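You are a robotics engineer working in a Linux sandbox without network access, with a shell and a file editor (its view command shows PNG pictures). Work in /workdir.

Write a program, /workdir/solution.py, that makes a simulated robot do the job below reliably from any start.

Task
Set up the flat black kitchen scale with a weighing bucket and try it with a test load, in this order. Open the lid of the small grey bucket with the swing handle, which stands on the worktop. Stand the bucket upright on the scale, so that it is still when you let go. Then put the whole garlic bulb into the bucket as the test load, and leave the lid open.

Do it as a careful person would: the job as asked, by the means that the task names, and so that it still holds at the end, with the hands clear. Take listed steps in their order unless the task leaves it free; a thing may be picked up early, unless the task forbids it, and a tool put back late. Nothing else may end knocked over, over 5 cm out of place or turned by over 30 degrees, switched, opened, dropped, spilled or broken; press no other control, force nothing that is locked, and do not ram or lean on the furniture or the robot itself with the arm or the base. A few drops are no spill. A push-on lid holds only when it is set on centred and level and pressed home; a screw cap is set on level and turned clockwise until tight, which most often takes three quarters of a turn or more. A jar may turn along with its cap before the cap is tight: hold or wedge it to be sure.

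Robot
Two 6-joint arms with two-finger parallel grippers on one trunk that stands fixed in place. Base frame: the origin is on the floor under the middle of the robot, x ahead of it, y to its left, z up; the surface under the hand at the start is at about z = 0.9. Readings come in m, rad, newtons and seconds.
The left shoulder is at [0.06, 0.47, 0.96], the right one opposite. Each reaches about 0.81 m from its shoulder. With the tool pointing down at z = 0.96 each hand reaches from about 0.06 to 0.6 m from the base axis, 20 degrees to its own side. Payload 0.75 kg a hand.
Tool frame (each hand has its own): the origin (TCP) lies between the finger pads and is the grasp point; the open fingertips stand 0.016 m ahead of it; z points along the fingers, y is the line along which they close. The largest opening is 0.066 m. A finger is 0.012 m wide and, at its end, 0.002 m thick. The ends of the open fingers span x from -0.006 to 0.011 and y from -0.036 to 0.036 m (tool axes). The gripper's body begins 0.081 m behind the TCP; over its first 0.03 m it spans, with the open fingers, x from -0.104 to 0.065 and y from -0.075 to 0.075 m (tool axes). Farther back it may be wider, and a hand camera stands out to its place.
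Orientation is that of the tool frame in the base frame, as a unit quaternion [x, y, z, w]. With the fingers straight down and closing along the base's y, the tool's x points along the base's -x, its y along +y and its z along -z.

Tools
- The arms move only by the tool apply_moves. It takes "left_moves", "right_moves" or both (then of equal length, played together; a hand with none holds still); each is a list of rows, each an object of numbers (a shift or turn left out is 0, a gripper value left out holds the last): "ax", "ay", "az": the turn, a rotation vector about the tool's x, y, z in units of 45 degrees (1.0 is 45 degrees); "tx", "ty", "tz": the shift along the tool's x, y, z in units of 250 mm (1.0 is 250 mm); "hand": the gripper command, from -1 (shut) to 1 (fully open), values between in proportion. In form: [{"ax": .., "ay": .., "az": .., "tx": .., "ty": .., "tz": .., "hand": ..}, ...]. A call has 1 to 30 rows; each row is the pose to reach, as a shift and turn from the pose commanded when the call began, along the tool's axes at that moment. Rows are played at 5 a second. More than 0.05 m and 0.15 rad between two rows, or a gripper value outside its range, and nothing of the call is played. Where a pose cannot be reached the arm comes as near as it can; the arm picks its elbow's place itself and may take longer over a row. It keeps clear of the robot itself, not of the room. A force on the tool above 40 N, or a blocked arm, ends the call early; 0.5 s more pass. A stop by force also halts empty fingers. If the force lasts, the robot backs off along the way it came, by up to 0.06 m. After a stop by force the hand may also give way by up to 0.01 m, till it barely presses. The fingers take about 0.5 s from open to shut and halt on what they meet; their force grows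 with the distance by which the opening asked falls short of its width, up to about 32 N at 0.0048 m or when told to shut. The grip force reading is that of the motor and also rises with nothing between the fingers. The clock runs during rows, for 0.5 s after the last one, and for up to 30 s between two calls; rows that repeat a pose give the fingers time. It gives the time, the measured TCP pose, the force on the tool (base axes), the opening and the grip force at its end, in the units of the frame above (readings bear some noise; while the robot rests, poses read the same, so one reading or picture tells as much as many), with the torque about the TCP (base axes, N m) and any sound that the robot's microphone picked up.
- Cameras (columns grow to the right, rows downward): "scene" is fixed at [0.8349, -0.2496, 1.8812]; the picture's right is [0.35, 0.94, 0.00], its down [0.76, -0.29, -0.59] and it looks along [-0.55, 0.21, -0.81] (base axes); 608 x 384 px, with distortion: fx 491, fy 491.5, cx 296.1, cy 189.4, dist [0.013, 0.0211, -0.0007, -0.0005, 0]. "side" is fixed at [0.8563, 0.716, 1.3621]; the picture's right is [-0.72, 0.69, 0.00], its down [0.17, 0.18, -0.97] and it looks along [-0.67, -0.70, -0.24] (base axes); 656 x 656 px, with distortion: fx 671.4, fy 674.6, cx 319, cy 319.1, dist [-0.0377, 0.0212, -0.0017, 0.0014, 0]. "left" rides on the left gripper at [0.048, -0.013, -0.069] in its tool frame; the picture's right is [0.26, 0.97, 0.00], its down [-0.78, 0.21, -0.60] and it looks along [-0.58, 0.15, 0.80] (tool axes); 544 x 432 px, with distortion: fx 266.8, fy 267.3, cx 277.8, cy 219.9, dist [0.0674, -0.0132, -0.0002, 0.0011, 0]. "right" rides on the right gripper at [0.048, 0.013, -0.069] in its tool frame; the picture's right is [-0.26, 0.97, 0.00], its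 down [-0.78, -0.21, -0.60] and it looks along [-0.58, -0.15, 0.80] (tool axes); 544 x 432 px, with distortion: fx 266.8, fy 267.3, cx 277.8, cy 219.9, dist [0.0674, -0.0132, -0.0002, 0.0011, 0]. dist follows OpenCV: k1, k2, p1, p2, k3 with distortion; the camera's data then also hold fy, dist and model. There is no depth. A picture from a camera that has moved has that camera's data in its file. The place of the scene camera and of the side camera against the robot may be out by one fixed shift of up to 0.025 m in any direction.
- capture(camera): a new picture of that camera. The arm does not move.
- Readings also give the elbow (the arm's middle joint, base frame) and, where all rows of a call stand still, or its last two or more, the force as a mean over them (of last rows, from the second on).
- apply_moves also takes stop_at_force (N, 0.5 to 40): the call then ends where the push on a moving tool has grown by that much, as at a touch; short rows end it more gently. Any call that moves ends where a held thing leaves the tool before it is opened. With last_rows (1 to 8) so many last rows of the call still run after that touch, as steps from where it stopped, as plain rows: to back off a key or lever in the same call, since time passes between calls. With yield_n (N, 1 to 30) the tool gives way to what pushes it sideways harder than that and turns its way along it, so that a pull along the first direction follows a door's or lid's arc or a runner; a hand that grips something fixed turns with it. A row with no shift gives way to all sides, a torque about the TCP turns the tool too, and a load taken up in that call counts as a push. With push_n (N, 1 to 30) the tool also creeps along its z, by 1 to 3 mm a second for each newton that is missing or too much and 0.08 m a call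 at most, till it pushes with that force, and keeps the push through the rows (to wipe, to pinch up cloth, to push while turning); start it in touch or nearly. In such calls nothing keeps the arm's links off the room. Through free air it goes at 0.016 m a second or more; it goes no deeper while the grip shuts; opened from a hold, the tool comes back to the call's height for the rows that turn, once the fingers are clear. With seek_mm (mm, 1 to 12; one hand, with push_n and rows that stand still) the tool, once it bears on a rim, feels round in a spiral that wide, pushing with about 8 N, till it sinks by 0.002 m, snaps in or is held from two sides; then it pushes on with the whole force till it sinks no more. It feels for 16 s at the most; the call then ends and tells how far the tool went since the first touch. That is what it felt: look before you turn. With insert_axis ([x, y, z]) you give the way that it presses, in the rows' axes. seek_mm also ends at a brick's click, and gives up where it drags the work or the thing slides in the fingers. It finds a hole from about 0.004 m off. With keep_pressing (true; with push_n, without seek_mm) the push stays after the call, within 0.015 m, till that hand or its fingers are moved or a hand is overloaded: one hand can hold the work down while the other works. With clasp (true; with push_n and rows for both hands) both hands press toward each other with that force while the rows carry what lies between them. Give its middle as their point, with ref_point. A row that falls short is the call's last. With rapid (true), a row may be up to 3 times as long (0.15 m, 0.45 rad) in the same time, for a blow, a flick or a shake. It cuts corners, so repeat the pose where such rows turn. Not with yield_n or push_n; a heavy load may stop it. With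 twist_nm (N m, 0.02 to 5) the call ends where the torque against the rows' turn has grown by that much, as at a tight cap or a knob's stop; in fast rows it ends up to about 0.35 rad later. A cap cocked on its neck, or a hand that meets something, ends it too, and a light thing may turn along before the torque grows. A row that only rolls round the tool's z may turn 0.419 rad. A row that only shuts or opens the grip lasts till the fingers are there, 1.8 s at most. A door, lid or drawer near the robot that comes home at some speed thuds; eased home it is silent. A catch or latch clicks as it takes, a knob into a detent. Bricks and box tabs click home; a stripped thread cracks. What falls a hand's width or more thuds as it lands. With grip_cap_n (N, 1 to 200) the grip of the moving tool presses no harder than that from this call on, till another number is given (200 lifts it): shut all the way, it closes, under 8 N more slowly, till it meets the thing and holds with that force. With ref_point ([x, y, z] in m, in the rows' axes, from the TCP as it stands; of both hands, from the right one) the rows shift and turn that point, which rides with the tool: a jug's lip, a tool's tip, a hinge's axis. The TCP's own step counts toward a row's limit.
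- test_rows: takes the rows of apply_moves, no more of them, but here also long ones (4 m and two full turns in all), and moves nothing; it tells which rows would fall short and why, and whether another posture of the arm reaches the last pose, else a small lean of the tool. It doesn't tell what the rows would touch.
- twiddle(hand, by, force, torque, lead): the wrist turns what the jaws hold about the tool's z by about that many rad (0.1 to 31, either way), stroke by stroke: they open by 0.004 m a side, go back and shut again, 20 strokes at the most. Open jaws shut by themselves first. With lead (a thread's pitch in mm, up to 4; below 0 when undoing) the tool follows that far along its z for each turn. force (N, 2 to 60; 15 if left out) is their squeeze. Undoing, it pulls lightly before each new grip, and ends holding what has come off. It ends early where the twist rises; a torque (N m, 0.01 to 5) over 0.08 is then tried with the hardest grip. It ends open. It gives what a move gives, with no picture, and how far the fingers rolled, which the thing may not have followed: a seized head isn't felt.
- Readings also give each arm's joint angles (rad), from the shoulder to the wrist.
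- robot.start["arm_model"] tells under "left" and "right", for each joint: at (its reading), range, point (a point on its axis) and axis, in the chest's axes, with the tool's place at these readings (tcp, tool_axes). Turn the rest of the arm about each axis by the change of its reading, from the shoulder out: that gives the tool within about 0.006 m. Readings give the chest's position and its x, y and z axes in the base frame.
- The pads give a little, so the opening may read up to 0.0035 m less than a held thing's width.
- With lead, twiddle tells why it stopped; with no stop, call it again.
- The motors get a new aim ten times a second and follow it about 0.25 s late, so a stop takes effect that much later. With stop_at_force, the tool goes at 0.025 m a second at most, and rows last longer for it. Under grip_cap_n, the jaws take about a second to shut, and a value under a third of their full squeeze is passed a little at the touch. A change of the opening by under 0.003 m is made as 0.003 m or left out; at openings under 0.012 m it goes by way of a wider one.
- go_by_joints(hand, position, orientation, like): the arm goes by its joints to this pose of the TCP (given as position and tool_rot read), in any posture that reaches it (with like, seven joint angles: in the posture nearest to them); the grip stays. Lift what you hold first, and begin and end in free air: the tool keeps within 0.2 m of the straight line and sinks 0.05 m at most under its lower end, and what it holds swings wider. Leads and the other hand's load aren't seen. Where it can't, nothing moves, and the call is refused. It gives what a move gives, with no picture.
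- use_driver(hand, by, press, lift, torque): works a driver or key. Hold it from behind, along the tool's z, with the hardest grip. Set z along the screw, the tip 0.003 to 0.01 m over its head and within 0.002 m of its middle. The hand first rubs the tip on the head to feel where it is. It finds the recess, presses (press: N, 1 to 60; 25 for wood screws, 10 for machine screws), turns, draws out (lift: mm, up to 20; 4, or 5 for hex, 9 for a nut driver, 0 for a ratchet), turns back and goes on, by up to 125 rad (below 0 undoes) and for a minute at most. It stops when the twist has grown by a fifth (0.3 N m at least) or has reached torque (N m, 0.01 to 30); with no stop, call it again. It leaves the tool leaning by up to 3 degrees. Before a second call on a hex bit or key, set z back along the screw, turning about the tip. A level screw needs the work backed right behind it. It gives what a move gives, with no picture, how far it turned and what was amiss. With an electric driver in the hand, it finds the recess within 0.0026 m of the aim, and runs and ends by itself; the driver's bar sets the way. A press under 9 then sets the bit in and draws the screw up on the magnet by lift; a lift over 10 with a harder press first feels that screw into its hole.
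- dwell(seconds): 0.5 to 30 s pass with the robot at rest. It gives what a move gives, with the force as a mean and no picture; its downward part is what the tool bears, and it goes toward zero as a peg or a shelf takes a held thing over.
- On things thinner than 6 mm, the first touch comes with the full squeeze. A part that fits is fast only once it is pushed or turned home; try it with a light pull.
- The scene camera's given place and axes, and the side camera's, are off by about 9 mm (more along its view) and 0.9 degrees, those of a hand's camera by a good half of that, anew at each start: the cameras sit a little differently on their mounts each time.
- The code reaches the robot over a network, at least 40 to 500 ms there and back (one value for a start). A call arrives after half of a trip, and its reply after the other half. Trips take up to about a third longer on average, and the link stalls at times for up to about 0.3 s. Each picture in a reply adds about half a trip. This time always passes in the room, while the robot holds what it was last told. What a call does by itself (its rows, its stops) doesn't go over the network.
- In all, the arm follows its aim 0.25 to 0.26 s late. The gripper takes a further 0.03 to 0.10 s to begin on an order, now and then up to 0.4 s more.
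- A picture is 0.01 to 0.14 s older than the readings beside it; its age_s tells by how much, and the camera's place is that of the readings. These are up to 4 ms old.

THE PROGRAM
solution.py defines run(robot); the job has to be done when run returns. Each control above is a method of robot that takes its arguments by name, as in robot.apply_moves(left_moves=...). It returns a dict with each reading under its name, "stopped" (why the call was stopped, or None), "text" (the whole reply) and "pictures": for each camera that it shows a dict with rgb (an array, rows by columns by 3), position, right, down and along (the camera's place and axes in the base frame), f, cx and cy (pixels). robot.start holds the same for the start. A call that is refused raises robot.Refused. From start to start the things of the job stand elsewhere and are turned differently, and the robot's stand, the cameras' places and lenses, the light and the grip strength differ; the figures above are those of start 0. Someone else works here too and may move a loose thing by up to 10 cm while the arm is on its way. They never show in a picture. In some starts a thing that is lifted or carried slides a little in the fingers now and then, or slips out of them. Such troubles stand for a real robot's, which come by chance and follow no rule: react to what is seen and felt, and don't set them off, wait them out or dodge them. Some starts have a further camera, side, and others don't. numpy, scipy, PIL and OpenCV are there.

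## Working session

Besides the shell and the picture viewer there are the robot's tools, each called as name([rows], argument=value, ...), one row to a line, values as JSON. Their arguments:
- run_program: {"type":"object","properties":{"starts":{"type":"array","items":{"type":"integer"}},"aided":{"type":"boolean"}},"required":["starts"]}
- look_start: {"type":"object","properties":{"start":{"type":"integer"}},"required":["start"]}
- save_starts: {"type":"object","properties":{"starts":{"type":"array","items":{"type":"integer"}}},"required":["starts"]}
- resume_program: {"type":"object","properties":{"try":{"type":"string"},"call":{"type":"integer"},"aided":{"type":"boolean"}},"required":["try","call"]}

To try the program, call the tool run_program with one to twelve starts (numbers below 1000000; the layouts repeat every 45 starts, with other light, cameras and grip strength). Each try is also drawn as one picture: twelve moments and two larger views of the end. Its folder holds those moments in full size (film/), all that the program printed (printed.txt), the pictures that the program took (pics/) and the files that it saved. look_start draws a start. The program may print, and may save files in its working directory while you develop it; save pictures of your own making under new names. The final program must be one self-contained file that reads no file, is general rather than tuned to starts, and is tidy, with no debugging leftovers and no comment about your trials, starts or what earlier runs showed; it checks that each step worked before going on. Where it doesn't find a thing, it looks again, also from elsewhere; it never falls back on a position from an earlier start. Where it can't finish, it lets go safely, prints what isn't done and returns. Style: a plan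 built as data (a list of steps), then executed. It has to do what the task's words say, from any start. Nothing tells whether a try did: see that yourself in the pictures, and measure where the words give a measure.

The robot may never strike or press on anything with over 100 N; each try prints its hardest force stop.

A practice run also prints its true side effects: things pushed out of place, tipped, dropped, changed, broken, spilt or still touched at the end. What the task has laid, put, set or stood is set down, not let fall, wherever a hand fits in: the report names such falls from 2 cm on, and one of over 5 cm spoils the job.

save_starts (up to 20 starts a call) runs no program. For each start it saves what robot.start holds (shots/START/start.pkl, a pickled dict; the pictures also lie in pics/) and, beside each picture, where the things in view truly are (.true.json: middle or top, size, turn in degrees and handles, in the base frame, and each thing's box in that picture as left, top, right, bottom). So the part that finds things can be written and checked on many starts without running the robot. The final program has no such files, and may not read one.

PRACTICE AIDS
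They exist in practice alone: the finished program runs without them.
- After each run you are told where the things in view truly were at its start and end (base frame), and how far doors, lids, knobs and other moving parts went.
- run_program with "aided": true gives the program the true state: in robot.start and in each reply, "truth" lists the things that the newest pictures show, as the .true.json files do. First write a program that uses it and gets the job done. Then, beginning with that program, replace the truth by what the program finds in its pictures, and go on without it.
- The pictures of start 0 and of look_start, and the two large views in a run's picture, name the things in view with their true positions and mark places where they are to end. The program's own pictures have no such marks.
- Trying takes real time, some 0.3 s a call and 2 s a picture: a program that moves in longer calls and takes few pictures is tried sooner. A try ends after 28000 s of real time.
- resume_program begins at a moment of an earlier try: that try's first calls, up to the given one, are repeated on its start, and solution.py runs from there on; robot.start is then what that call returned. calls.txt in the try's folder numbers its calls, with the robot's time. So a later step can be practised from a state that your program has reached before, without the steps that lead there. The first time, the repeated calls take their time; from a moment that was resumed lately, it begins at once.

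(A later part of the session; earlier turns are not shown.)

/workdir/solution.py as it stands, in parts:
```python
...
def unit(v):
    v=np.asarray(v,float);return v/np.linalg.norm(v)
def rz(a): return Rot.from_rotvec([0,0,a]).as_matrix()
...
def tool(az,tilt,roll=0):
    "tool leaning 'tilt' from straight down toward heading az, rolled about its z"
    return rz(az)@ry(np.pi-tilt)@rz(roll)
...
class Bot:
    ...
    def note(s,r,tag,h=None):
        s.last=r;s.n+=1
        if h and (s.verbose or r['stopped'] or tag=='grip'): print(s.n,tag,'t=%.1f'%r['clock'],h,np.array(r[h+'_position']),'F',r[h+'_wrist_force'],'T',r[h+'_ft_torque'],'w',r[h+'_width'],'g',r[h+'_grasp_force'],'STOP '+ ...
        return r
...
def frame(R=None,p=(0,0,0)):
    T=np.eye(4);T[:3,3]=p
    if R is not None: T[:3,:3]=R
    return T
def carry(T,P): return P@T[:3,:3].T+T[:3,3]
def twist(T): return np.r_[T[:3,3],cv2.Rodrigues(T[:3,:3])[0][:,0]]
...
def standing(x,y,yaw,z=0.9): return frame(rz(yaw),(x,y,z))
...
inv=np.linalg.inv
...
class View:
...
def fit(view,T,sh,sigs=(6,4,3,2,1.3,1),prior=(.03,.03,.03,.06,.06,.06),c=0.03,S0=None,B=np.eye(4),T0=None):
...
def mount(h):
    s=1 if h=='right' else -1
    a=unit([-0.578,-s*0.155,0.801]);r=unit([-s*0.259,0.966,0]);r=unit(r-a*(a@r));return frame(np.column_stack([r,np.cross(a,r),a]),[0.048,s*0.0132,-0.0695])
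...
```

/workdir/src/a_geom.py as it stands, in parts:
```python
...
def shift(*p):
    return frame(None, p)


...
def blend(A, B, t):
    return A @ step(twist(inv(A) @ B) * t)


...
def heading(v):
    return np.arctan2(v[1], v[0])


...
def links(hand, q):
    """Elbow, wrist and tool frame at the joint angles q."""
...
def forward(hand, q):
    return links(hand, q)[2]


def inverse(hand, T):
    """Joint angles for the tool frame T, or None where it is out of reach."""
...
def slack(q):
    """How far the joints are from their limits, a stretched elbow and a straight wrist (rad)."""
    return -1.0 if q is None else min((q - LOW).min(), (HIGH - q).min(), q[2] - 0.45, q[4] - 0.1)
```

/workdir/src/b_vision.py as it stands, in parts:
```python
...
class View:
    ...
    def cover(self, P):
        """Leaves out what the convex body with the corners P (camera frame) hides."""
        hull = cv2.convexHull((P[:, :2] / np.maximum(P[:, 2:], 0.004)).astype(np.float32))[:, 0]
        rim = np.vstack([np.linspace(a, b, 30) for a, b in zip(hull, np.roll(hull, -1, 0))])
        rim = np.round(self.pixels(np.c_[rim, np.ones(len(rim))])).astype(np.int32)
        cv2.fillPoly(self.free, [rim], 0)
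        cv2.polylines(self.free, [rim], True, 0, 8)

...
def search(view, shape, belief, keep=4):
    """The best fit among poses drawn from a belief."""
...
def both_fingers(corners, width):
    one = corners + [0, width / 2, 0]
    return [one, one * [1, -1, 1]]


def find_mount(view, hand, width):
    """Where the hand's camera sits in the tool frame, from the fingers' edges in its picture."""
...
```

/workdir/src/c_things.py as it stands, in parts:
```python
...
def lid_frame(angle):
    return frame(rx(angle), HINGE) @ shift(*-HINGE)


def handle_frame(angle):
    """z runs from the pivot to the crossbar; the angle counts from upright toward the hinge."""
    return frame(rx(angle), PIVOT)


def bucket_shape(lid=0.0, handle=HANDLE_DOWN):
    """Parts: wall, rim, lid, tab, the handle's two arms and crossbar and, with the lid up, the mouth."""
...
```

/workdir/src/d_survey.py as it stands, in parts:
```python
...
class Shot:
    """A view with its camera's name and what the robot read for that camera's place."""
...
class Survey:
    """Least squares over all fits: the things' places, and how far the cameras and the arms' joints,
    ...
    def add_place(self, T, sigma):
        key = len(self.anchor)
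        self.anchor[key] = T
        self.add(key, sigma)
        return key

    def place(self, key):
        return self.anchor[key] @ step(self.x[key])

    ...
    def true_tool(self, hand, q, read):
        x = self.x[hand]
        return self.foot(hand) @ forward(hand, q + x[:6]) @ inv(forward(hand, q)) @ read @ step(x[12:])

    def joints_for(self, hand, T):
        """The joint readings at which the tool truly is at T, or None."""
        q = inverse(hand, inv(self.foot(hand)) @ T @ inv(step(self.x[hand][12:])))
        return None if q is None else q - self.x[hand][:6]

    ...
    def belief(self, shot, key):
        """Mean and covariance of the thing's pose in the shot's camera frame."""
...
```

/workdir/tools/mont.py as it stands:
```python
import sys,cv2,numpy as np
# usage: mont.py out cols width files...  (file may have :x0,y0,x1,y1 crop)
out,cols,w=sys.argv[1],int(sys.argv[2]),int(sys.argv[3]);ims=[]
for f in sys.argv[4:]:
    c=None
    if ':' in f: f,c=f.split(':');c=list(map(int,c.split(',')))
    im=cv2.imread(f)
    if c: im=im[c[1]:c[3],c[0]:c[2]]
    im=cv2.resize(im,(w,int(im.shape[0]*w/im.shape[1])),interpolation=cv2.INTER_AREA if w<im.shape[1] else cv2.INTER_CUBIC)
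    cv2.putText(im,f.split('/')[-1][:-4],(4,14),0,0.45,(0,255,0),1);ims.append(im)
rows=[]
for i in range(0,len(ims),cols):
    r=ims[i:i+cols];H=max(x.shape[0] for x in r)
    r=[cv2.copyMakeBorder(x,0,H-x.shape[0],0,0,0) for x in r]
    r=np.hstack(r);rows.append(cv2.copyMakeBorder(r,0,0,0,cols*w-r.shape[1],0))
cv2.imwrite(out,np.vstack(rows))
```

```bash
cd /workdir && cat > src/e_rig.py <<'EOF'

# ---------------------------------------------------------------- room for the arms

FINGER_BALLS = np.array([[0.003, 0.001, 0.011, 0.006], [0.002, 0.004, 0, 0.009], [0.001, 0.008, -0.016, 0.013],
                         [0, 0.013, -0.04, 0.021], [0, 0.015, -0.065, 0.025]])
BODY_BALLS = np.array([[0, y, -0.1, 0.028] for y in (-0.055, -0.02, 0.02, 0.055)] + [
    [-0.075, 0, -0.105, 0.036], [-0.04, 0, -0.12, 0.03], [0.045, 0, -0.088, 0.025],
    [0, 0, -0.145, 0.048], [0, 0, -0.2, 0.048]])
FINGERS = 2 * len(FINGER_BALLS)


def arm_balls(hand, q, width):
    """Balls (x, y, z, radius) that fill an arm: fingers, the gripper's body, forearm, upper arm."""
    elbow, wrist, T = links(hand, q)
    finger = FINGER_BALLS + [0, width / 2, 0, 0]
    grip = np.vstack([finger, finger * [1, -1, 1, 1], BODY_BALLS])
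    grip[:, :3] = carry(T, grip[:, :3])
    bones = np.vstack([np.linspace(wrist, elbow, 7)[1:], np.linspace(elbow, SHOULDER[hand], 7)[1:4]])
    return np.vstack([grip, np.c_[bones, np.full(len(bones), 0.042)]])


class Box:
    def __init__(self, low, high, T=np.eye(4)):
        self.low, self.high, self.into = np.array(low), np.array(high), inv(T)

    def gap(self, balls):
        P = carry(self.into, balls[:, :3])
        out = np.maximum(self.low - P, P - self.high)
        return (norm(np.maximum(out, 0), axis=1) + np.minimum(out.max(1), 0) - balls[:, 3]).min()


class Balls:
    def __init__(self, balls):
        self.balls = balls

    def gap(self, balls):
        apart = norm(balls[:, None, :3] - self.balls[None, :, :3], axis=2)
        return (apart - balls[:, None, 3] - self.balls[None, :, 3]).min()


def between(a, b, gap):
    """Even steps from a (left out) to b."""
    return list(np.linspace(a, b, int(np.abs(b - a).max() / gap) + 2)[1:])


def line(A, B):
    """Poses along the straight way from A (left out) to B."""
    turn = twist(inv(A) @ B)
    n = int(max(norm(turn[:3]) / 0.005, norm(turn[3:]) / 0.03)) + 1
    return [blend(A, B, (k + 1) / n) for k in range(n)]


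# ---------------------------------------------------------------- moving and looking

class Trouble(Exception):
    """A step can't go on as planned."""


class Arm:
    """Moves one arm by true poses. It keeps track of the commanded pose, and leads the command by
    what the joints will trail through friction and weight."""

    def __init__(self, rig, hand):
        self.rig, self.hand = rig, hand
        self.way, self.trim = np.zeros(6), np.zeros(6)
        self.goal = self.q
        self.aim = self.read

    def reading(self, name):
        return self.rig.readings[self.hand + "_" + name]

    @property
    def read(self):
        return frame(Rotation.from_quat(self.reading("tool_rot")).as_matrix(), self.reading("position"))

    @property
    def q(self):
        rough, fine = np.delete(self.reading("joint angles"), 2), inverse(self.hand, self.read)
        return fine if fine is not None and np.abs(fine - rough).max() < 0.05 else rough

    @property
    def pose(self):
        return self.rig.survey.true_tool(self.hand, self.q, self.read)

    @property
    def width(self):
        return self.reading("width")

    def balls(self, q=None, width=None):
        q = self.q if q is None else q
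        return arm_balls(self.hand, q + self.rig.survey.x[self.hand][:6], self.width if width is None else width)

    def joints(self, T):
        return self.rig.survey.joints_for(self.hand, T)

    def command(self, q):
        elbow, wrist, T = links(self.hand, q)
        out = rz(SENSE[self.hand] * q[0])[:, 0]
        weight = (8.8 * elbow + 9.3 * wrist + 8.8 * carry(T, [0, 0, -0.125]) - 26.9 * SHOULDER[self.hand]) @ out
        lead = self.way * [0.002, 0.007 + 0.001 * abs(weight), 0.005, 0.004, 0.004, 0.004]
        return forward(self.hand, q + lead + self.trim - [0, 0.0023 * weight, 0, 0, 0, 0])

    def play(self, path, pace=0.04, rest=0, grip=None, **options):
        """Runs through joint readings, by up to pace metres a row. Tells whether it got to the end."""
        poses = [self.aim]
        for q in path:
            self.way, self.goal = np.clip(self.way + (q - self.goal) / 0.004, -1, 1), q
            poses += line(poses[-1], self.command(q))
        rows = [self.aim]
        for T, after in zip(poses[1:], poses[2:]):
            ahead = twist(inv(rows[-1]) @ after)
            if norm(ahead[:3]) > pace or norm(ahead[3:]) > 3 * pace:
                rows.append(T)
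        rows = rows[1:] + [poses[-1]] * (1 + rest)
        for first in range(0, len(rows), 30):
            part = rows[first:first + 30]
            if self.send([twist(inv(self.aim) @ T) for T in part], grip, **options):
                self.resume()
                return False
            self.aim = part[-1]
        return True

    def send(self, twists, grip=None, **options):
        rows = [dict(zip(("tx", "ty", "tz", "ax", "ay", "az"), map(float, t / ([0.25] * 3 + [np.pi / 4] * 3))))
                for t in twists]
        if grip is not None:
            rows = [dict(row, hand=2 * grip / OPEN - 1) for row in rows]
        self.rig.readings = self.rig.robot.apply_moves(**{self.hand + "_moves": rows}, **options)
        return self.rig.readings["stopped"]

    def resume(self):
        """Takes up the commanded pose anew after the robot itself has changed it."""
        self.goal, self.way = self.q, np.zeros(6)
        self.aim = self.command(self.goal)

    def grip(self, width, **options):
        self.send([np.zeros(6)] * 3, width, **options)

    def glide(self, *poses, **options):
        """Straight from pose to pose."""
        here = self.rig.survey.true_tool(self.hand, self.goal, forward(self.hand, self.goal))
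        path = [self.joints(T) for A, B in zip((here,) + poses, poses) for T in line(A, B)]
        if any(q is None for q in path) or np.abs(np.diff([self.goal] + path, axis=0)).max() > 0.6:
            raise Trouble("the " + self.hand + " arm can't follow a straight way")
        return self.play(path, **options)

    def settle(self, T, within=0.0015, tries=3):
        """Corrects what the arm rests off the pose T, in free air."""
        for _ in range(tries):
            self.trim, self.goal = self.trim + self.goal - self.q, self.q
            if norm(twist(inv(T) @ self.pose) * [1, 1, 1, 0.05, 0.05, 0.05]) < within:
                break
            self.glide(T)

    def gap(self, q, obstacles, width=None, skip=0):
        balls = self.balls(q, width)[skip:]
        return min(thing.gap(balls) for thing in obstacles)

    def route(self, goal, obstacles, room=0.03):
        """Joint readings that lead to goal and keep off the obstacles, or None."""
        start, rng = self.goal, np.random.default_rng(1)
        ends = [(q, min(room, self.gap(q, obstacles)) - 0.003) for q in (start, goal)]

        def clear(a, b):
            return all(self.gap(q, obstacles) > min(room, *[g + 0.05 * np.abs(q - e).max() for e, g in ends])
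                       for q in between(a, b, 0.06)[::-1])

        if clear(start, goal):
            return between(start, goal, 0.02)
        for wide in np.linspace(0.1, 0.9, 150):
            raised = rng.normal(size=6) * wide * [0.6, 0.5, 0.5, 0.5, 0.7, 0.3] - [0, wide / 2, 0, 0, 0, 0]
            corners = [start, start + raised, goal + raised, goal]
            if min(map(slack, corners[1:3])) > 0.05 and all(map(clear, corners, corners[1:])):
                return [q for a, b in zip(corners, corners[1:]) for q in between(a, b, 0.02)]
        return None

    def swing(self, goal, obstacles, **options):
        """Through free air to the joint readings goal."""
        path = self.route(goal, obstacles)
        if path is None or not self.play(path, **options):
            raise Trouble("the " + self.hand + " arm finds no free way")


class Rig:
    def __init__(self, robot):
        self.robot, self.readings, self.survey = robot, robot.start, Survey()
        self.arms = {hand: Arm(self, hand) for hand in HANDS}
        for hand, arm in self.arms.items():
            self.survey.mount[hand] = find_mount(View(self.picture(hand)), hand, arm.width)

    def picture(self, camera):
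        return self.robot.capture(camera=camera)["pictures"][camera]

    def shoot(self, camera):
        picture = self.picture(camera)
        view = View(picture)
        if camera in HANDS:
            arm = self.arms[camera]
            for finger in both_fingers(np.vstack([FINGER, FINGER_ROOT]), arm.width):
                view.cover(carry(inv(self.survey.mount[camera]), finger))
            return Shot(view, camera, arm.read, arm.q)
        axes = np.column_stack([picture["right"], picture["down"], picture["along"]])
        return Shot(view, camera, frame(Rotation.from_matrix(axes).as_matrix(), picture["position"]))

EOF
cat > exp/dev.py <<'EOF'

import pickle,os,sys
np.set_printoptions(precision=4,suppress=True,linewidth=170)
class Spy:
    def __init__(s,robot):
        s.r=robot;s.start=robot.start;s.Refused=robot.Refused;s.n=0;s.T={};s.take(robot.start)
    def take(s,r):
        for t in r.get('truth',[]): s.T[t['name']]=t
    def __getattr__(s,name):
        def f(**kw):
            r=getattr(s.r,name)(**kw);s.n+=1;s.take(r)
            if r.get('stopped'): print(s.n,'STOP',r['stopped'])
            if r.get('sound'): print(s.n,'SOUND',r['sound'])
            return r
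        return f
    def W(s):
        c=s.T['food waste caddy'];return standing(c['centre'][0],c['centre'][1],(c['yaw']+180)*DEG,c['foot_top_z'][0])
    def state(s,cam='scene'):
        s.capture(camera=cam);c,l,h=[s.T.get('food waste caddy'+k) for k in('',' lid',' handle')]
        print(s.n,'TRUTH',c['centre'],c['yaw'],'tilt',c['tilt'],'lid',l['now'],'handle',h and h['now'])
def checkpoint(rig,name,**extra):
    spy=rig.robot;rig.robot=None;pickle.dump((spy.n,spy.T,rig.survey.__dict__,{h:{k:v for k,v in a.__dict__.items() if k!='rig'} for h,a in rig.arms.items()},{k:v for k,v in rig.readings.items() if k!='pictures'},extra) if 0 else None,open(os.devnull,'wb'));rig.robot=spy
    sv=dict(rig.survey.__dict__);sv['sights']=[(s.__dict__,*r) for s,*r in sv['sights']]
    pickle.dump((spy.n,spy.T,sv,{h:{k:v for k,v in a.__dict__.items() if k!='rig'} for h,a in rig.arms.items()},{k:v for k,v in rig.readings.items() if k!='pictures'},extra),open(name+'.pkl','wb'));print('CHECKPOINT',name,'call',spy.n)
def restore(spy,path):
    rig=Rig.__new__(Rig);spy.n,spy.T,sv,arms,rig.readings,extra=pickle.load(open(path,'rb'));rig.robot=spy;rig.survey=Survey();sv['sights']=[(Shot(**s),*r) for s,*r in sv['sights']];rig.survey.__dict__=sv;rig.arms={}
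    for h in HANDS: a=rig.arms[h]=Arm.__new__(Arm);a.__dict__=dict(arms[h],rig=rig)
    return rig,extra
def room(rig,hand,W=None,lid=False):
    other=rig.arms['left' if hand=='right' else 'right']
    L=[Box((-1,-2,0),(2,2,.93)),Box((.8,-2,0),(2,2,2)),Box((-.1,-.07,0),(.07,.07,2)),Balls(other.balls())]
    if W is not None: L+=[Box((-.085,-.072,0),(.085,.078,.172),W),Box((-.094,-.105,.115),(.094,0,.137),W)]
    if lid: L+=[Box((-.085,-.125,.15),(.085,-.06,.30),W)]
    return L
def see(rig,hand,key,shape):
    s=rig.shoot(hand);bel=rig.survey.belief(s,key);fit=search(s.view,shape,bel);tip=[0,.07,.16]
    print(rig.robot.n,'see',hand,'q%.2f n%d strain %.0f e %.1f'%(fit.quality,fit.count,fit.strain,1000*norm(carry(fit.T,tip)-carry(bel[0],tip))))
    if fit.quality>.4: rig.survey.note(s,key,fit)
def views(rig,hand,key,shape,n=3,lid=False):
    arm=rig.arms[hand];rng=np.random.default_rng(0);done=[]
    for k in range(n):
        W=rig.survey.place(key);obs=room(rig,hand,W,lid);C=[]
        for i in range(2500):
            R=tool(rng.uniform(-np.pi,np.pi),rng.uniform(0,90*DEG),rng.uniform(-np.pi,np.pi));M=rig.survey.mount[hand];ray=unit([0,-.33,1])*.3
            if not -.95<(R@M[:3,:3]@unit(ray))[2]<-.45: continue
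            q=arm.joints(frame(R,carry(W,[0,0,.11])-R@carry(M,ray)))
            if slack(q)>.15 and arm.gap(q,obs)>.04: C.append((.25*np.abs(q-arm.goal).max()-min([2]+[norm(q-d) for d in done]),i,q))
        q=min(C)[2];arm.swing(q,obs,rest=1);done.append(q);see(rig,hand,key,shape)
def at_tip(p,R,y=0): return frame(R,p-R@[.0036,y,.0155])
def show(rig,W,*hs):
    for h in hs:
        a=rig.arms[h];print('   ',h,'tcp in caddy',(inv(W)@a.pose)[:3,3],'F',a.reading('wrist_force'),'w',a.width,'g',a.reading('grasp_force'))
EOF
cat > exp/x1.py <<'EOF'
def run(robot):
    spy=Spy(robot);rig=Rig(spy);B=bucket_shape();key=rig.survey.add_place(spy.W(),[.003,.003,.0005,.002,.002,.02])
    L,R=rig.arms['left'],rig.arms['right'];home=L.goal
    views(rig,'right',key,B);W=rig.survey.place(key);P=lambda *v:carry(W,v);az=heading(-W[:3,1])
    Rh=tool(az-15*DEG,80*DEG,90*DEG);side=1 if Rh[2,1]<0 else -1
    R.swing(R.joints(at_tip(P(0,.16,.17),Rh,side*.015)@shift(.05,0,0)),room(rig,'right',W),rest=1);see(rig,'right',key,B)
    views(rig,'left',key,B);W=rig.survey.place(key)
    Rg=tool(heading(P(0,0,0)-SHOULDER['left']),30*DEG)
    T=at_tip(P(0,-.045,.19),Rg);L.swing(L.joints(shift(0,0,.04)@T),room(rig,'left',W),rest=1);see(rig,'left',key,B);W=rig.survey.place(key)
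    T=at_tip(P(0,-.045,.18),Rg);L.glide(T,grip=0);show(rig,W,'left');print((inv(W)@T)[:3,3]);L.settle(T);show(rig,W,'left')
    T=at_tip(P(0,.095,.153),Rh,side*.033);R.glide(T);show(rig,W,'right');print((inv(W)@T)[:3,3]);R.settle(T);show(rig,W,'right');see(rig,'right',key,B);W=rig.survey.place(key)
    checkpoint(rig,'cp1',key=key,Rh=Rh,Rg=Rg,side=side)
    T=at_tip(P(0,.073,.153),Rh,side*.033);R.glide(T,pace=.01);show(rig,W,'right');print((inv(W)@T)[:3,3]);see(rig,'right',key,B);spy.state('side')
    L.glide(at_tip(P(0,-.045,.171),Rg),pace=.01);show(rig,W,'left')
    L.send([np.zeros(6)]*8,push_n=15,keep_pressing=True,insert_axis=[float(v) for v in Rg.T@-UP]);show(rig,W,'left');print(rig.readings['text']);spy.state('side')
    for k in range(1,8):
        R.glide(at_tip(carry(W@lid_frame((3*k-2)*DEG),[0,.071,.160]),Rh,side*.033),pace=.01);show(rig,W,'left','right');spy.state('side')
EOF
cat > mk.sh <<'EOF'
#!/bin/bash
cd /workdir; cat src/[a-e]_*.py exp/dev.py "$@" > solution.py; python3 -m py_compile solution.py
EOF
chmod +x mk.sh; ./mk.sh exp/x1.py
```

```text
(no output)
```

run_program(starts=[6], aided=true)

```text
start 6: the program ran to its end; ended at 57 s after 48 calls; force stops 0; side effects: caddy lid is still touched; picture: runs/010_start6/film.png
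truly, at the start (base frame, m): food waste caddy lid middle [0.385, -0.059, 1.065], turned to -0.0 degrees (shut 0.0, open 108.0); food waste caddy middle [0.385, -0.058, 0.979], turned 1.0 degrees; kitchen scale pan top [0.512, 0.155, 0.918], turned -90.0 degrees; garlic bulb middle [0.525, 0.395, 0.926], turned 40.0 degrees; dish brush middle [0.378, -0.5, 0.92], turned -90.0 degrees; green bean middle [0.536, -0.407, 0.908], turned 88.0 degrees; green bean middle [0.561, -0.423, 0.924], turned -152.0 degrees; green bean middle [0.556, -0.382, 0.929], turned 22.0 degrees; green bean middle [0.547, -0.413, 0.908], turned -92.0 degrees; green bean middle [0.573, -0.451, 0.92], turned 18.0 degrees; green bean middle [0.573, -0.443, 0.921], turned 16.0 degrees; green bean middle [0.579, -0.399, 0.933], turned 24.0 degrees; green bean middle [0.58, -0.432, 0.93], turned -139.0 degrees; green bean middle [0.565, -0.407, 0.915], turned 126.0 degrees; green bean middle [0.581, -0.433, 0.922], turned 12.0 degrees; green bean middle [0.56, -0.404, 0.908], turned 97.0 degrees
truly, at the end (base frame, m): food waste caddy lid middle [0.385, -0.053, 1.067], turned to -0.0 degrees (shut 0.0, open 108.0); food waste caddy middle [0.385, -0.1, 0.994], turned 0.0 degrees; kitchen scale pan top [0.512, 0.155, 0.918], turned -90.0 degrees; garlic bulb middle [0.525, 0.395, 0.926], turned 40.0 degrees; food waste caddy handle middle [0.386, -0.012, 0.992], turned to -94.0 degrees (shut -94.0, open 94.0); kitchen scale tare button middle [0.408, 0.1, 0.919], slid to -0.0 (shut 0.0, open 0.002); kitchen scale middle [0.494, 0.155, 0.909], turned -90.0 degrees; baby corn middle [0.541, -0.261, 0.911], turned -85.0 degrees; baby corn middle [0.554, -0.258, 0.917], turned -84.0 degrees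; baby corn middle [0.567, -0.244, 0.91], turned -62.0 degrees; baby corn middle [0.57, -0.278, 0.925], turned 19.0 degrees; baby corn middle [0.594, -0.247, 0.911], turned -64.0 degrees; baby corn middle [0.578, -0.294, 0.922], turned 12.0 degrees; baby corn middle [0.587, -0.26, 0.915], turned 115.0 degrees; short steel tray middle [0.595, -0.255, 0.91], turned -90.0 degrees; baby corn middle [0.619, -0.258, 0.912], turned -88.0 degrees
truly, parts that move: food waste caddy lid turns from 0 (shut) to 108 (open) degrees: -0 at the start, -0 to -0 on the way, -0 at the end; food waste caddy handle turns from -94 (shut) to 94 (open) degrees: -94 at the start, -94 to -94 on the way, -94 at the end; kitchen scale tare button slides from 0 (shut) to 2 (open) mm: -0 at the start, -0 to -0 on the way, -0 at the end
481, 0.822, -0.153, 0.262]
left_wrist_force: [9.3, -13.6, 20.9]
left_mean force: [11.36, -16.48, 17.33]
left_still pressing with: 15
left_ft_torque: [0.45, 0.13, 0.06]
left_width: 0.0
left_grasp_force: 15.7
left_joint angles: [0.967, 0.374, 0.0, 1.066, 0.058, 1.091, -0.101]
left_elbow: [0.1531, 0.3341, 1.218]
right_position: [0.3951, -0.1487, 1.0953]
right_tool_rot: [0.101, 0.75, 0.646, 0.104]
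right_wrist_force: [-8.5, -6.8, 0.5]
right_mean force: [-9.21, -6.76, -0.6]
right_ft_torque: [0.11, 0.0, 0.37]
right_width: 0.0661
right_grasp_force: 0.1
right_joint angles: [0.443, -0.059, 0.0, 2.11, 1.81, 0.855, -0.541]
right_elbow: [0.0979, -0.4519, 1.263]
left joints allow a turn about the tool's z of: [2.967, -3.142]
chest position: [0.0, 0.0001, 0.96]
chest axes: [[1.0, 0.0, 0.0002], [0.0, 1.0, 0.0], [-0.0002, 0.0, 1.0]]
34 TRUTH [0.385, -0.058, 0.979] 1.0 tilt 0 lid -0.0 handle -94.0
    left tcp in caddy [ 0.0033 -0.048   0.1904] F [8.6, -12.1, 21.7] w 0.0 g 15.6
    right tcp in caddy [-0.0006  0.0837  0.1912] F [1.3, -4.0, -10.7] w 0.0661 g 0.1
36 TRUTH [0.385, -0.058, 0.979] 1.0 tilt 0 lid -0.0 handle -94.0
    left tcp in caddy [ 0.0034 -0.0483  0.1904] F [7.4, -10.3, 23.5] w 0.0 g 15.9
    right tcp in caddy [-0.0008  0.0832  0.1953] F [0.9, -3.2, -12.3] w 0.0661 g 0.1
38 TRUTH [0.385, -0.058, 0.979] 1.0 tilt 0 lid 0.0 handle -94.0
    left tcp in caddy [ 0.0033 -0.0488  0.1901] F [6.9, -9.3, 23.6] w 0.0 g 15.7
    right tcp in caddy [-0.0009  0.0826  0.1988] F [1.5, -1.0, -16.3] w 0.0661 g 0.2
40 TRUTH [0.385, -0.06, 0.98] 1.0 tilt 2 lid 0.0 handle -94.0
    left tcp in caddy [ 0.0023 -0.0497  0.1897] F [6.2, -6.2, 23.4] w 0.0 g 15.4
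    right tcp in caddy [-0.0012  0.0826  0.208 ] F [1.5, -2.4, -14.1] w 0.0661 g 0.0
42 TRUTH [0.386, -0.066, 0.984] 1.0 tilt 6 lid 0.0 handle -94.0
    left tcp in caddy [ 0.0014 -0.0508  0.1873] F [6.7, -6.4, 24.6] w 0.0 g 15.8
    right tcp in caddy [-0.0016  0.0804  0.219 ] F [1.5, -3.8, -12.2] w 0.0661 g 0.0
44 TRUTH [0.387, -0.074, 0.988] 0.0 tilt 13 lid -0.0 handle -94.0
    left tcp in caddy [ 0.0014 -0.0499  0.1774] F [2.1, -1.6, 11.8] w 0.0 g 16.1
    right tcp in caddy [0.0015 0.0772 0.2324] F [1.5, -0.3, -8.2] w 0.0657 g 0.0
46 TRUTH [0.385, -0.093, 0.994] -1.0 tilt 27 lid -0.0 handle -94.0
    left tcp in caddy [ 0.0024 -0.0489  0.1656] F [1.5, -0.6, 5.3] w 0.0 g 16.0
    right tcp in caddy [0.0009 0.0751 0.237 ] F [2.0, -1.5, -8.8] w 0.0661 g 0.0
48 TRUTH [0.385, -0.1, 0.994] 0.0 tilt 33 lid -0.0 handle -94.0
```

```bash
cd /workdir && head -32 runs/010_start6/printed.txt; ls runs/010_start6/pics | grep png | tr '\n' ' '; cd runs/010_start6/pics; python3 /workdir/tools/mont.py /workdir/view/a.png 4 450 $(ls *_side.png | tail -9 | head -8 | sed 's/$/:240,300,540,580/')
```

```text
4 see right q0.54 n220 strain 4 e 16.4
6 see right q0.44 n222 strain 27 e 13.7
8 see right q0.50 n224 strain 4 e 4.4
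10 see right q0.64 n207 strain 23 e 8.4
12 see left q0.72 n320 strain 5 e 16.8
14 see left q0.70 n318 strain 1 e 2.6
16 see left q0.67 n300 strain 1 e 2.1
19 see left q0.80 n181 strain 2 e 1.4
    left tcp in caddy [ 0.0033 -0.0487  0.1965] F [14.1, -21.4, 9.7] w 0.0 g 15.3
[ 0.0024 -0.0489  0.1952]
    left tcp in caddy [ 0.002  -0.0484  0.1946] F [-8.1, 13.4, -6.5] w 0.0 g 16.4
    right tcp in caddy [0.0012 0.1071 0.188 ] F [-11.9, -6.9, -1.6] w 0.0661 g 0.1
[-0.0009  0.1052  0.1882]
    right tcp in caddy [0.0011 0.1058 0.1875] F [10.7, 7.2, -2.8] w 0.0661 g 0.1
28 see right q0.58 n180 strain 10 e 3.2
CHECKPOINT cp1 call 28
    right tcp in caddy [0.0009 0.0856 0.1874] F [-12.2, -8.1, -2.6] w 0.0661 g 0.1
[-0.0009  0.0832  0.1882]
30 see right q0.57 n190 strain 6 e 2.5
31 TRUTH [0.385, -0.058, 0.979] 1.0 tilt 0 lid -0.0 handle -94.0
    left tcp in caddy [ 0.0026 -0.047   0.1908] F [14.9, -20.3, 11.2] w 0.0 g 15.4
    left tcp in caddy [ 0.0033 -0.0479  0.1905] F [9.3, -13.6, 20.9] w 0.0 g 15.7
clock: 50.3
left_position: [0.3788, -0.0106, 1.0941]
left_tool_rot: [0.481, 0.822, -0.153, 0.262]
left_wrist_force: [9.3, -13.6, 20.9]
left_mean force: [11.36, -16.48, 17.33]
left_still pressing with: 15
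left_ft_torque: [0.45, 0.13, 0.06]
left_width: 0.0
left_grasp_force: 15.7
left_joint angles: [0.967, 0.374, 0.0, 1.066, 0.058, 1.091, -0.101]
000_left.png 000_right.png 000_scene.png 000_side.png 001_left.png 002_right.png 004_right.png 007_right.png 009_right.png 012_right.png 014_left.png 017_left.png 019_left.png 023_left.png 033_right.png 035_right.png 036_side.png 040_side.png 042_side.png 044_side.png 047_side.png 049_side.png 051_side.png 053_side.png 055_side.png 
```

View /workdir/view/a.png

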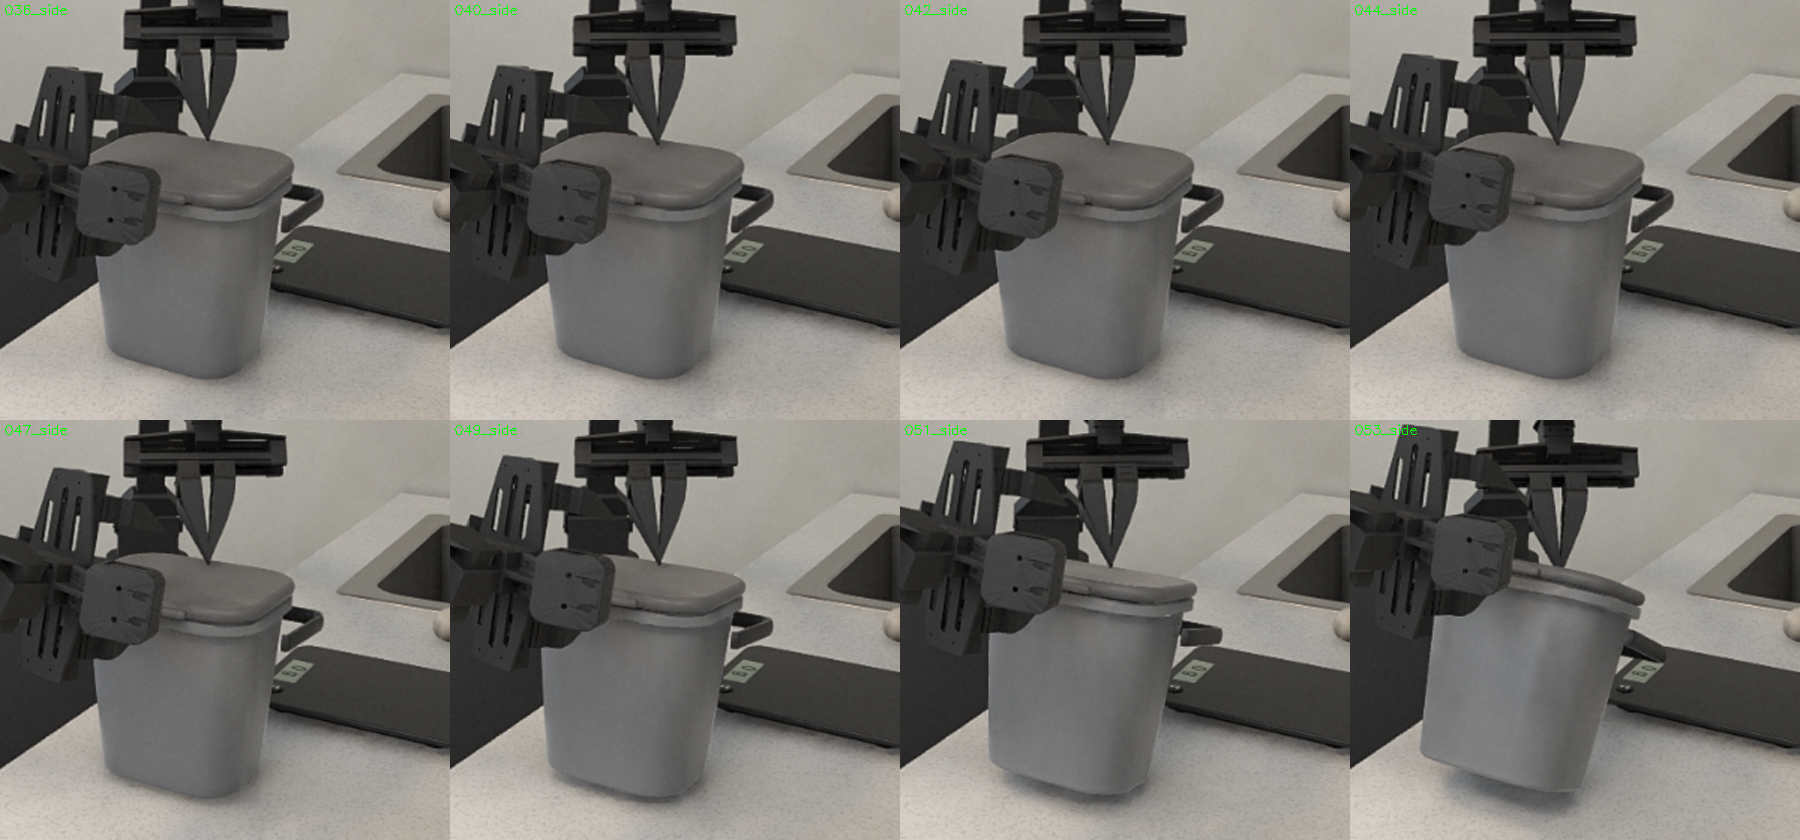

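```bash
cd /workdir && sed -n 22,34p runs/010_start6/calls.txt | cut -c1-150; cat > exp/x2.py <<'EOF'
def run(robot):
    spy=Spy(robot);rig,X=restore(spy,'/workdir/runs/010_start6/cp1.pkl');key,Rh,Rg,side=X['key'],X['Rh'],X['Rg'],X['side']
    L,R=rig.arms['left'],rig.arms['right'];W=rig.survey.place(key);P=lambda *v:carry(W,v)
    R.glide(shift(0,-.08,0.02)@R.pose);L.glide(shift(0,0,.06)@L.pose)
    Rs=tool(-20*DEG,60*DEG)
    def at(a,depth=.02): return at_tip(carry(W@handle_frame(a*DEG),[.092,0,.078])+Rs[:,2]*depth,Rs)
    L.swing(L.joints(at(115,-.03)),room(rig,'left',W));L.settle(at(115,-.03));L.glide(at(115));show(rig,W,'left');spy.state('scene')
    for a0,a1 in((115,70),(70,30),(30,-10),(-10,-50),(-50,-80)):
        L.glide(*[at(a) for a in np.linspace(a0,a1,6)[1:]],pace=.02);show(rig,W,'left');spy.state('scene')
    L.glide(at(-80,-.06));spy.state('side')
    checkpoint(rig,'cp2',**X)
EOF
./mk.sh exp/x2.py
```

```text
22 40.9 s apply_moves
23 41.9 s apply_moves
24 42.8 s apply_moves
25 43.7 s apply_moves
26 44.4 s apply_moves
27 45.2 s apply_moves
28 45.2 s capture
29 46.7 s apply_moves
30 46.7 s capture
31 47.1 s capture
32 48.1 s apply_moves
33 50.3 s apply_moves
34 50.3 s capture
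```

resume_program(try="runs/010_start6", call=28, aided=true)

```text
start 6: the program ran to its end; ended at 64 s after 20 calls; force stops 0; side effects: none; picture: runs/011_start6/film.png
truly, at the start (base frame, m): food waste caddy lid middle [0.385, -0.059, 1.065], turned to -0.0 degrees (shut 0.0, open 108.0); food waste caddy middle [0.385, -0.058, 0.979], turned 1.0 degrees; kitchen scale pan top [0.512, 0.155, 0.918], turned -90.0 degrees; garlic bulb middle [0.525, 0.395, 0.926], turned 40.0 degrees; dish brush middle [0.378, -0.5, 0.92], turned -90.0 degrees; green bean middle [0.536, -0.407, 0.908], turned 88.0 degrees; green bean middle [0.561, -0.423, 0.924], turned -152.0 degrees; green bean middle [0.556, -0.382, 0.929], turned 22.0 degrees; green bean middle [0.547, -0.413, 0.908], turned -92.0 degrees; green bean middle [0.573, -0.451, 0.92], turned 18.0 degrees; green bean middle [0.573, -0.443, 0.921], turned 16.0 degrees; green bean middle [0.579, -0.399, 0.933], turned 24.0 degrees; green bean middle [0.58, -0.432, 0.93], turned -139.0 degrees; green bean middle [0.565, -0.407, 0.915], turned 126.0 degrees; green bean middle [0.581, -0.433, 0.922], turned 12.0 degrees; green bean middle [0.56, -0.404, 0.908], turned 97.0 degrees
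truly, at the end (base frame, m): food waste caddy lid middle [0.389, -0.06, 1.065], turned to -0.0 degrees (shut 0.0, open 108.0); food waste caddy middle [0.389, -0.059, 0.979], turned -5.0 degrees; kitchen scale pan top [0.512, 0.155, 0.918], turned -90.0 degrees; garlic bulb middle [0.525, 0.395, 0.926], turned 40.0 degrees; food waste caddy handle middle [0.383, -0.134, 1.025], turned to 94.0 degrees (shut -94.0, open 94.0); baby corn middle [0.541, -0.261, 0.911], turned -85.0 degrees; baby corn middle [0.554, -0.258, 0.917], turned -84.0 degrees; baby corn middle [0.57, -0.278, 0.925], turned 19.0 degrees; baby corn middle [0.567, -0.244, 0.91], turned -62.0 degrees; baby corn middle [0.578, -0.294, 0.922], turned 12.0 degrees; baby corn middle [0.587, -0.26, 0.915], turned 115.0 degrees; baby corn middle [0.594, -0.247, 0.911], turned -64.0 degrees; short steel tray middle [0.595, -0.255, 0.91], turned -90.0 degrees; baby corn middle [0.611, -0.307, 0.91], turned -2.0 degrees; baby corn middle [0.619, -0.258, 0.912], turned -88.0 degrees; baby corn middle [0.641, -0.258, 0.911], turned 82.0 degrees
truly, parts that move: food waste caddy lid turns from 0 (shut) to 108 (open) degrees: -0 at the start, -0 to -0 on the way, -0 at the end; food waste caddy handle turns from -94 (shut) to 94 (open) degrees: -94 at the start, -94 to 94 on the way, 94 at the end; kitchen scale tare button slides from 0 (shut) to 2 (open) mm: -0 at the start, -0 to -0 on the way, -0 at the end
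    left tcp in caddy [ 0.0875 -0.0718  0.0984] F [-4.8, 15.1, -0.4] w 0.0 g 15.8
36 TRUTH [0.388, -0.059, 0.979] 0.0 tilt 0 lid -0.0 handle -93.9
    left tcp in caddy [ 0.0878 -0.0734  0.1549] F [1.1, -0.1, -9.8] w 0.0 g 16.0
38 TRUTH [0.39, -0.059, 0.979] -2.0 tilt 0 lid -0.0 handle -58.8
    left tcp in caddy [ 0.0894 -0.039   0.2   ] F [-2.2, 17.9, -7.0] w 0.0 g 16.2
40 TRUTH [0.391, -0.058, 0.979] -3.0 tilt 0 lid -0.0 handle -14.0
    left tcp in caddy [0.0888 0.0134 0.2085] F [-2.9, 21.3, -7.9] w 0.0 g 16.1
42 TRUTH [0.391, -0.058, 0.979] -3.0 tilt 0 lid -0.0 handle 27.1
    left tcp in caddy [0.0878 0.0598 0.1832] F [-3.2, 27.4, -8.4] w 0.0 g 16.2
44 TRUTH [0.391, -0.058, 0.979] -3.0 tilt 0 lid -0.0 handle 94.0
    left tcp in caddy [0.0871 0.0782 0.1449] F [-1.6, 21.3, -3.7] w 0.0 g 15.2
46 TRUTH [0.391, -0.058, 0.979] -3.0 tilt 0 lid -0.0 handle 94.0
48 TRUTH [0.389, -0.059, 0.979] -5.0 tilt 0 lid -0.0 handle 94.0
CHECKPOINT cp2 call 48
```

```bash
cd /workdir && cat > exp/x3.py <<'EOF'
def run(robot):
    spy=Spy(robot);rig,X=restore(spy,'/workdir/runs/011_start6/cp2.pkl');key=X['key']
    L,R=rig.arms['left'],rig.arms['right'];key=rig.survey.add_place(spy.W(),[.003,.003,.0005,.002,.002,.03]);W=rig.survey.place(key);P=lambda *v:carry(W,v)
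    B=bucket_shape(0,-HANDLE_DOWN)
    L.glide(shift(0,0.1,.1)@L.pose,grip=OPEN)
    Rh=tool(heading(-W[:3,1])-5*DEG,85*DEG,90*DEG);side=1 if Rh[2,1]>0 else -1
    R.glide(at_tip(P(0,.2,.22),Rh)@shift(.07,0,0),rest=1);see(rig,'right',key,B)
    R.glide(at_tip(P(0,.14,.19),Rh)@shift(.04,0,0),rest=1);see(rig,'right',key,B);W=rig.survey.place(key)
    w=.006;up=lambda p,w:at_tip(p,Rh,side*w/2)
    T=up(P(0,.095,.156),w);R.glide(up(P(0,.12,.162),w),T,grip=w);R.settle(T);show(rig,W,'right');print((inv(W)@T)[:3,3]);see(rig,'right',key,B);W=rig.survey.place(key)
    T=up(P(0,.072,.154),w);R.glide(T,pace=.01);show(rig,W,'right');print((inv(W)@T)[:3,3]);spy.state('side')
    checkpoint(rig,'cp3',key=key,Rh=Rh,side=side,T=T)
    for w in np.arange(.016,.067,.008):
        R.glide(shift(0,0,max(0,(w-.014)/2))@T,grip=w,rest=3);show(rig,W,'right');spy.state('side')
EOF
./mk.sh exp/x3.py; tail -2 runs/011_start6/calls.txt
```

```text
47 63.7 s apply_moves
48 63.8 s capture
```

resume_program(try="runs/011_start6", call=48, aided=true)

```text
start 6: the program ran to its end; ended at 84 s after 26 calls; force stops 0; side effects: none; picture: runs/012_start6/film.png
truly, at the start (base frame, m): food waste caddy lid middle [0.385, -0.059, 1.065], turned to -0.0 degrees (shut 0.0, open 108.0); food waste caddy middle [0.385, -0.058, 0.979], turned 1.0 degrees; kitchen scale pan top [0.512, 0.155, 0.918], turned -90.0 degrees; garlic bulb middle [0.525, 0.395, 0.926], turned 40.0 degrees; dish brush middle [0.378, -0.5, 0.92], turned -90.0 degrees; green bean middle [0.536, -0.407, 0.908], turned 88.0 degrees; green bean middle [0.561, -0.423, 0.924], turned -152.0 degrees; green bean middle [0.556, -0.382, 0.929], turned 22.0 degrees; green bean middle [0.547, -0.413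, 0.908], turned -92.0 degrees; green bean middle [0.573, -0.451, 0.92], turned 18.0 degrees; green bean middle [0.573, -0.443, 0.921], turned 16.0 degrees; green bean middle [0.579, -0.399, 0.933], turned 24.0 degrees; green bean middle [0.58, -0.432, 0.93], turned -139.0 degrees; green bean middle [0.565, -0.407, 0.915], turned 126.0 degrees; green bean middle [0.581, -0.433, 0.922], turned 12.0 degrees; green bean middle [0.56, -0.404, 0.908], turned 97.0 degrees
truly, at the end (base frame, m): food waste caddy lid middle [0.392, -0.053, 1.069], turned to 2.6 degrees (shut 0.0, open 108.0); food waste caddy middle [0.392, -0.052, 0.979], turned -6.0 degrees; kitchen scale pan top [0.512, 0.155, 0.918], turned -90.0 degrees; garlic bulb middle [0.525, 0.395, 0.926], turned 40.0 degrees; food waste caddy handle middle [0.385, -0.127, 1.025], turned to 94.0 degrees (shut -94.0, open 94.0); baby corn middle [0.541, -0.261, 0.911], turned -85.0 degrees; baby corn middle [0.554, -0.258, 0.917], turned -84.0 degrees; baby corn middle [0.567, -0.244, 0.91], turned -62.0 degrees; baby corn middle [0.57, -0.278, 0.925], turned 19.0 degrees; baby corn middle [0.594, -0.247, 0.911], turned -64.0 degrees; baby corn middle [0.578, -0.294, 0.922], turned 12.0 degrees; baby corn middle [0.587, -0.26, 0.915], turned 115.0 degrees; short steel tray middle [0.595, -0.255, 0.91], turned -90.0 degrees; baby corn middle [0.619, -0.258, 0.912], turned -88.0 degrees; baby corn middle [0.641, -0.258, 0.911], turned 82.0 degrees; baby corn middle [0.654, -0.231, 0.917], turned 102.0 degrees
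truly, parts that move: food waste caddy lid turns from 0 (shut) to 108 (open) degrees: -0 at the start, -0 to 5.4 on the way, 2.6 at the end; food waste caddy handle turns from -94 (shut) to 94 (open) degrees: -94 at the start, -94 to 94 on the way, 94 at the end; kitchen scale tare button slides from 0 (shut) to 2 (open) mm: -0 at the start, -0 to -0 on the way, -0 at the end
51 see right q0.71 n286 strain 2 e 2.6
53 see right q0.73 n340 strain 2 e 0.4
    right tcp in caddy [-0.0041  0.1106  0.1541] F [6.0, 2.7, -1.4] w 0.0068 g 0.2
[-0.0024  0.1109  0.1544]
58 see right q0.68 n215 strain 5 e 1.3
    right tcp in caddy [-0.0021  0.0893  0.1534] F [-13.6, -7.3, 0.8] w 0.0068 g 0.1
[-0.0024  0.0879  0.1524]
60 TRUTH [0.389, -0.059, 0.979] -5.0 tilt 0 lid -0.0 handle 94.0
CHECKPOINT cp3 call 60
    right tcp in caddy [-0.0032  0.0887  0.1518] F [-8.4, -1.9, -3.2] w 0.0144 g 0.1
62 TRUTH [0.39, -0.059, 0.979] -5.0 tilt 0 lid 0.1 handle 94.0
    right tcp in caddy [-0.0023  0.0889  0.1557] F [2.4, -1.0, -9.7] w 0.0243 g 0.0
64 TRUTH [0.391, -0.054, 0.979] -5.0 tilt 0 lid 2.9 handle 94.0
    right tcp in caddy [-0.0028  0.0887  0.1582] F [0.1, -1.0, -11.1] w 0.0323 g 0.0
66 TRUTH [0.391, -0.054, 0.979] -5.0 tilt 0 lid 5.4 handle 94.0
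    right tcp in caddy [-0.0022  0.0882  0.1645] F [-0.8, -1.7, -10.0] w 0.0403 g 0.0
68 TRUTH [0.392, -0.052, 0.979] -6.0 tilt 0 lid 2.6 handle 94.0
    right tcp in caddy [-0.0015  0.0881  0.1679] F [-0.7, -1.2, -9.8] w 0.0483 g 0.1
70 TRUTH [0.392, -0.052, 0.979] -6.0 tilt 0 lid 2.6 handle 94.0
    right tcp in caddy [-0.0011  0.0882  0.1718] F [0.6, -1.1, -10.3] w 0.0562 g 0.1
72 TRUTH [0.392, -0.052, 0.979] -6.0 tilt 0 lid 2.6 handle 94.0
    right tcp in caddy [-0.0014  0.0884  0.1759] F [1.3, -0.5, -10.0] w 0.0642 g 0.2
74 TRUTH [0.392, -0.052, 0.979] -6.0 tilt 0 lid 2.6 handle 94.0
```

```bash
cd /workdir/runs/012_start6/pics; ls *.png | tr '\n' ' '; python3 /workdir/tools/mont.py /workdir/view/a.png 4 450 $(ls *_side.png | tail -8 | head -5 | sed 's/$/:240,330,500,560/') $(ls *_right.png | tail -3); cd /workdir; cat > exp/x4.py <<'EOF'
def run(robot):
    spy=Spy(robot);rig,X=restore(spy,'/workdir/runs/012_start6/cp3.pkl');key,Rh,side,T=X['key'],X['Rh'],X['side'],X['T']
    L,R=rig.arms['left'],rig.arms['right'];W=rig.survey.place(key);P=lambda *v:carry(W,v)
    for w in (.016,.024,.03):
        R.glide(shift(0,0,max(0,(w-.014)/2))@T,grip=w,rest=3);show(rig,W,'right');print(rig.readings['text'][-300:] if 'sound' in rig.readings['text'] else '')
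    spy.state('side')
    up=lambda p,w:at_tip(p,Rh,side*w/2)
    R.glide(up(P(0,.06,.168),.004),grip=.004,pace=.01);spy.state('side')
    for a in (15,30,45,60,75,90,100):
        R.glide(at_tip(carry(W@lid_frame(a*DEG),[0,.035,.16]),Rh),pace=.02);show(rig,W,'right');spy.state('side')
    R.glide(at_tip(P(0,.08,.29),Rh));spy.state('side')
    checkpoint(rig,'cp4',key=key)
EOF
./mk.sh exp/x4.py
```

```text
059_side.png 062_right.png 065_right.png 070_right.png 073_side.png 075_side.png 077_side.png 079_side.png 082_side.png 084_side.png 086_side.png 088_side.png 
```

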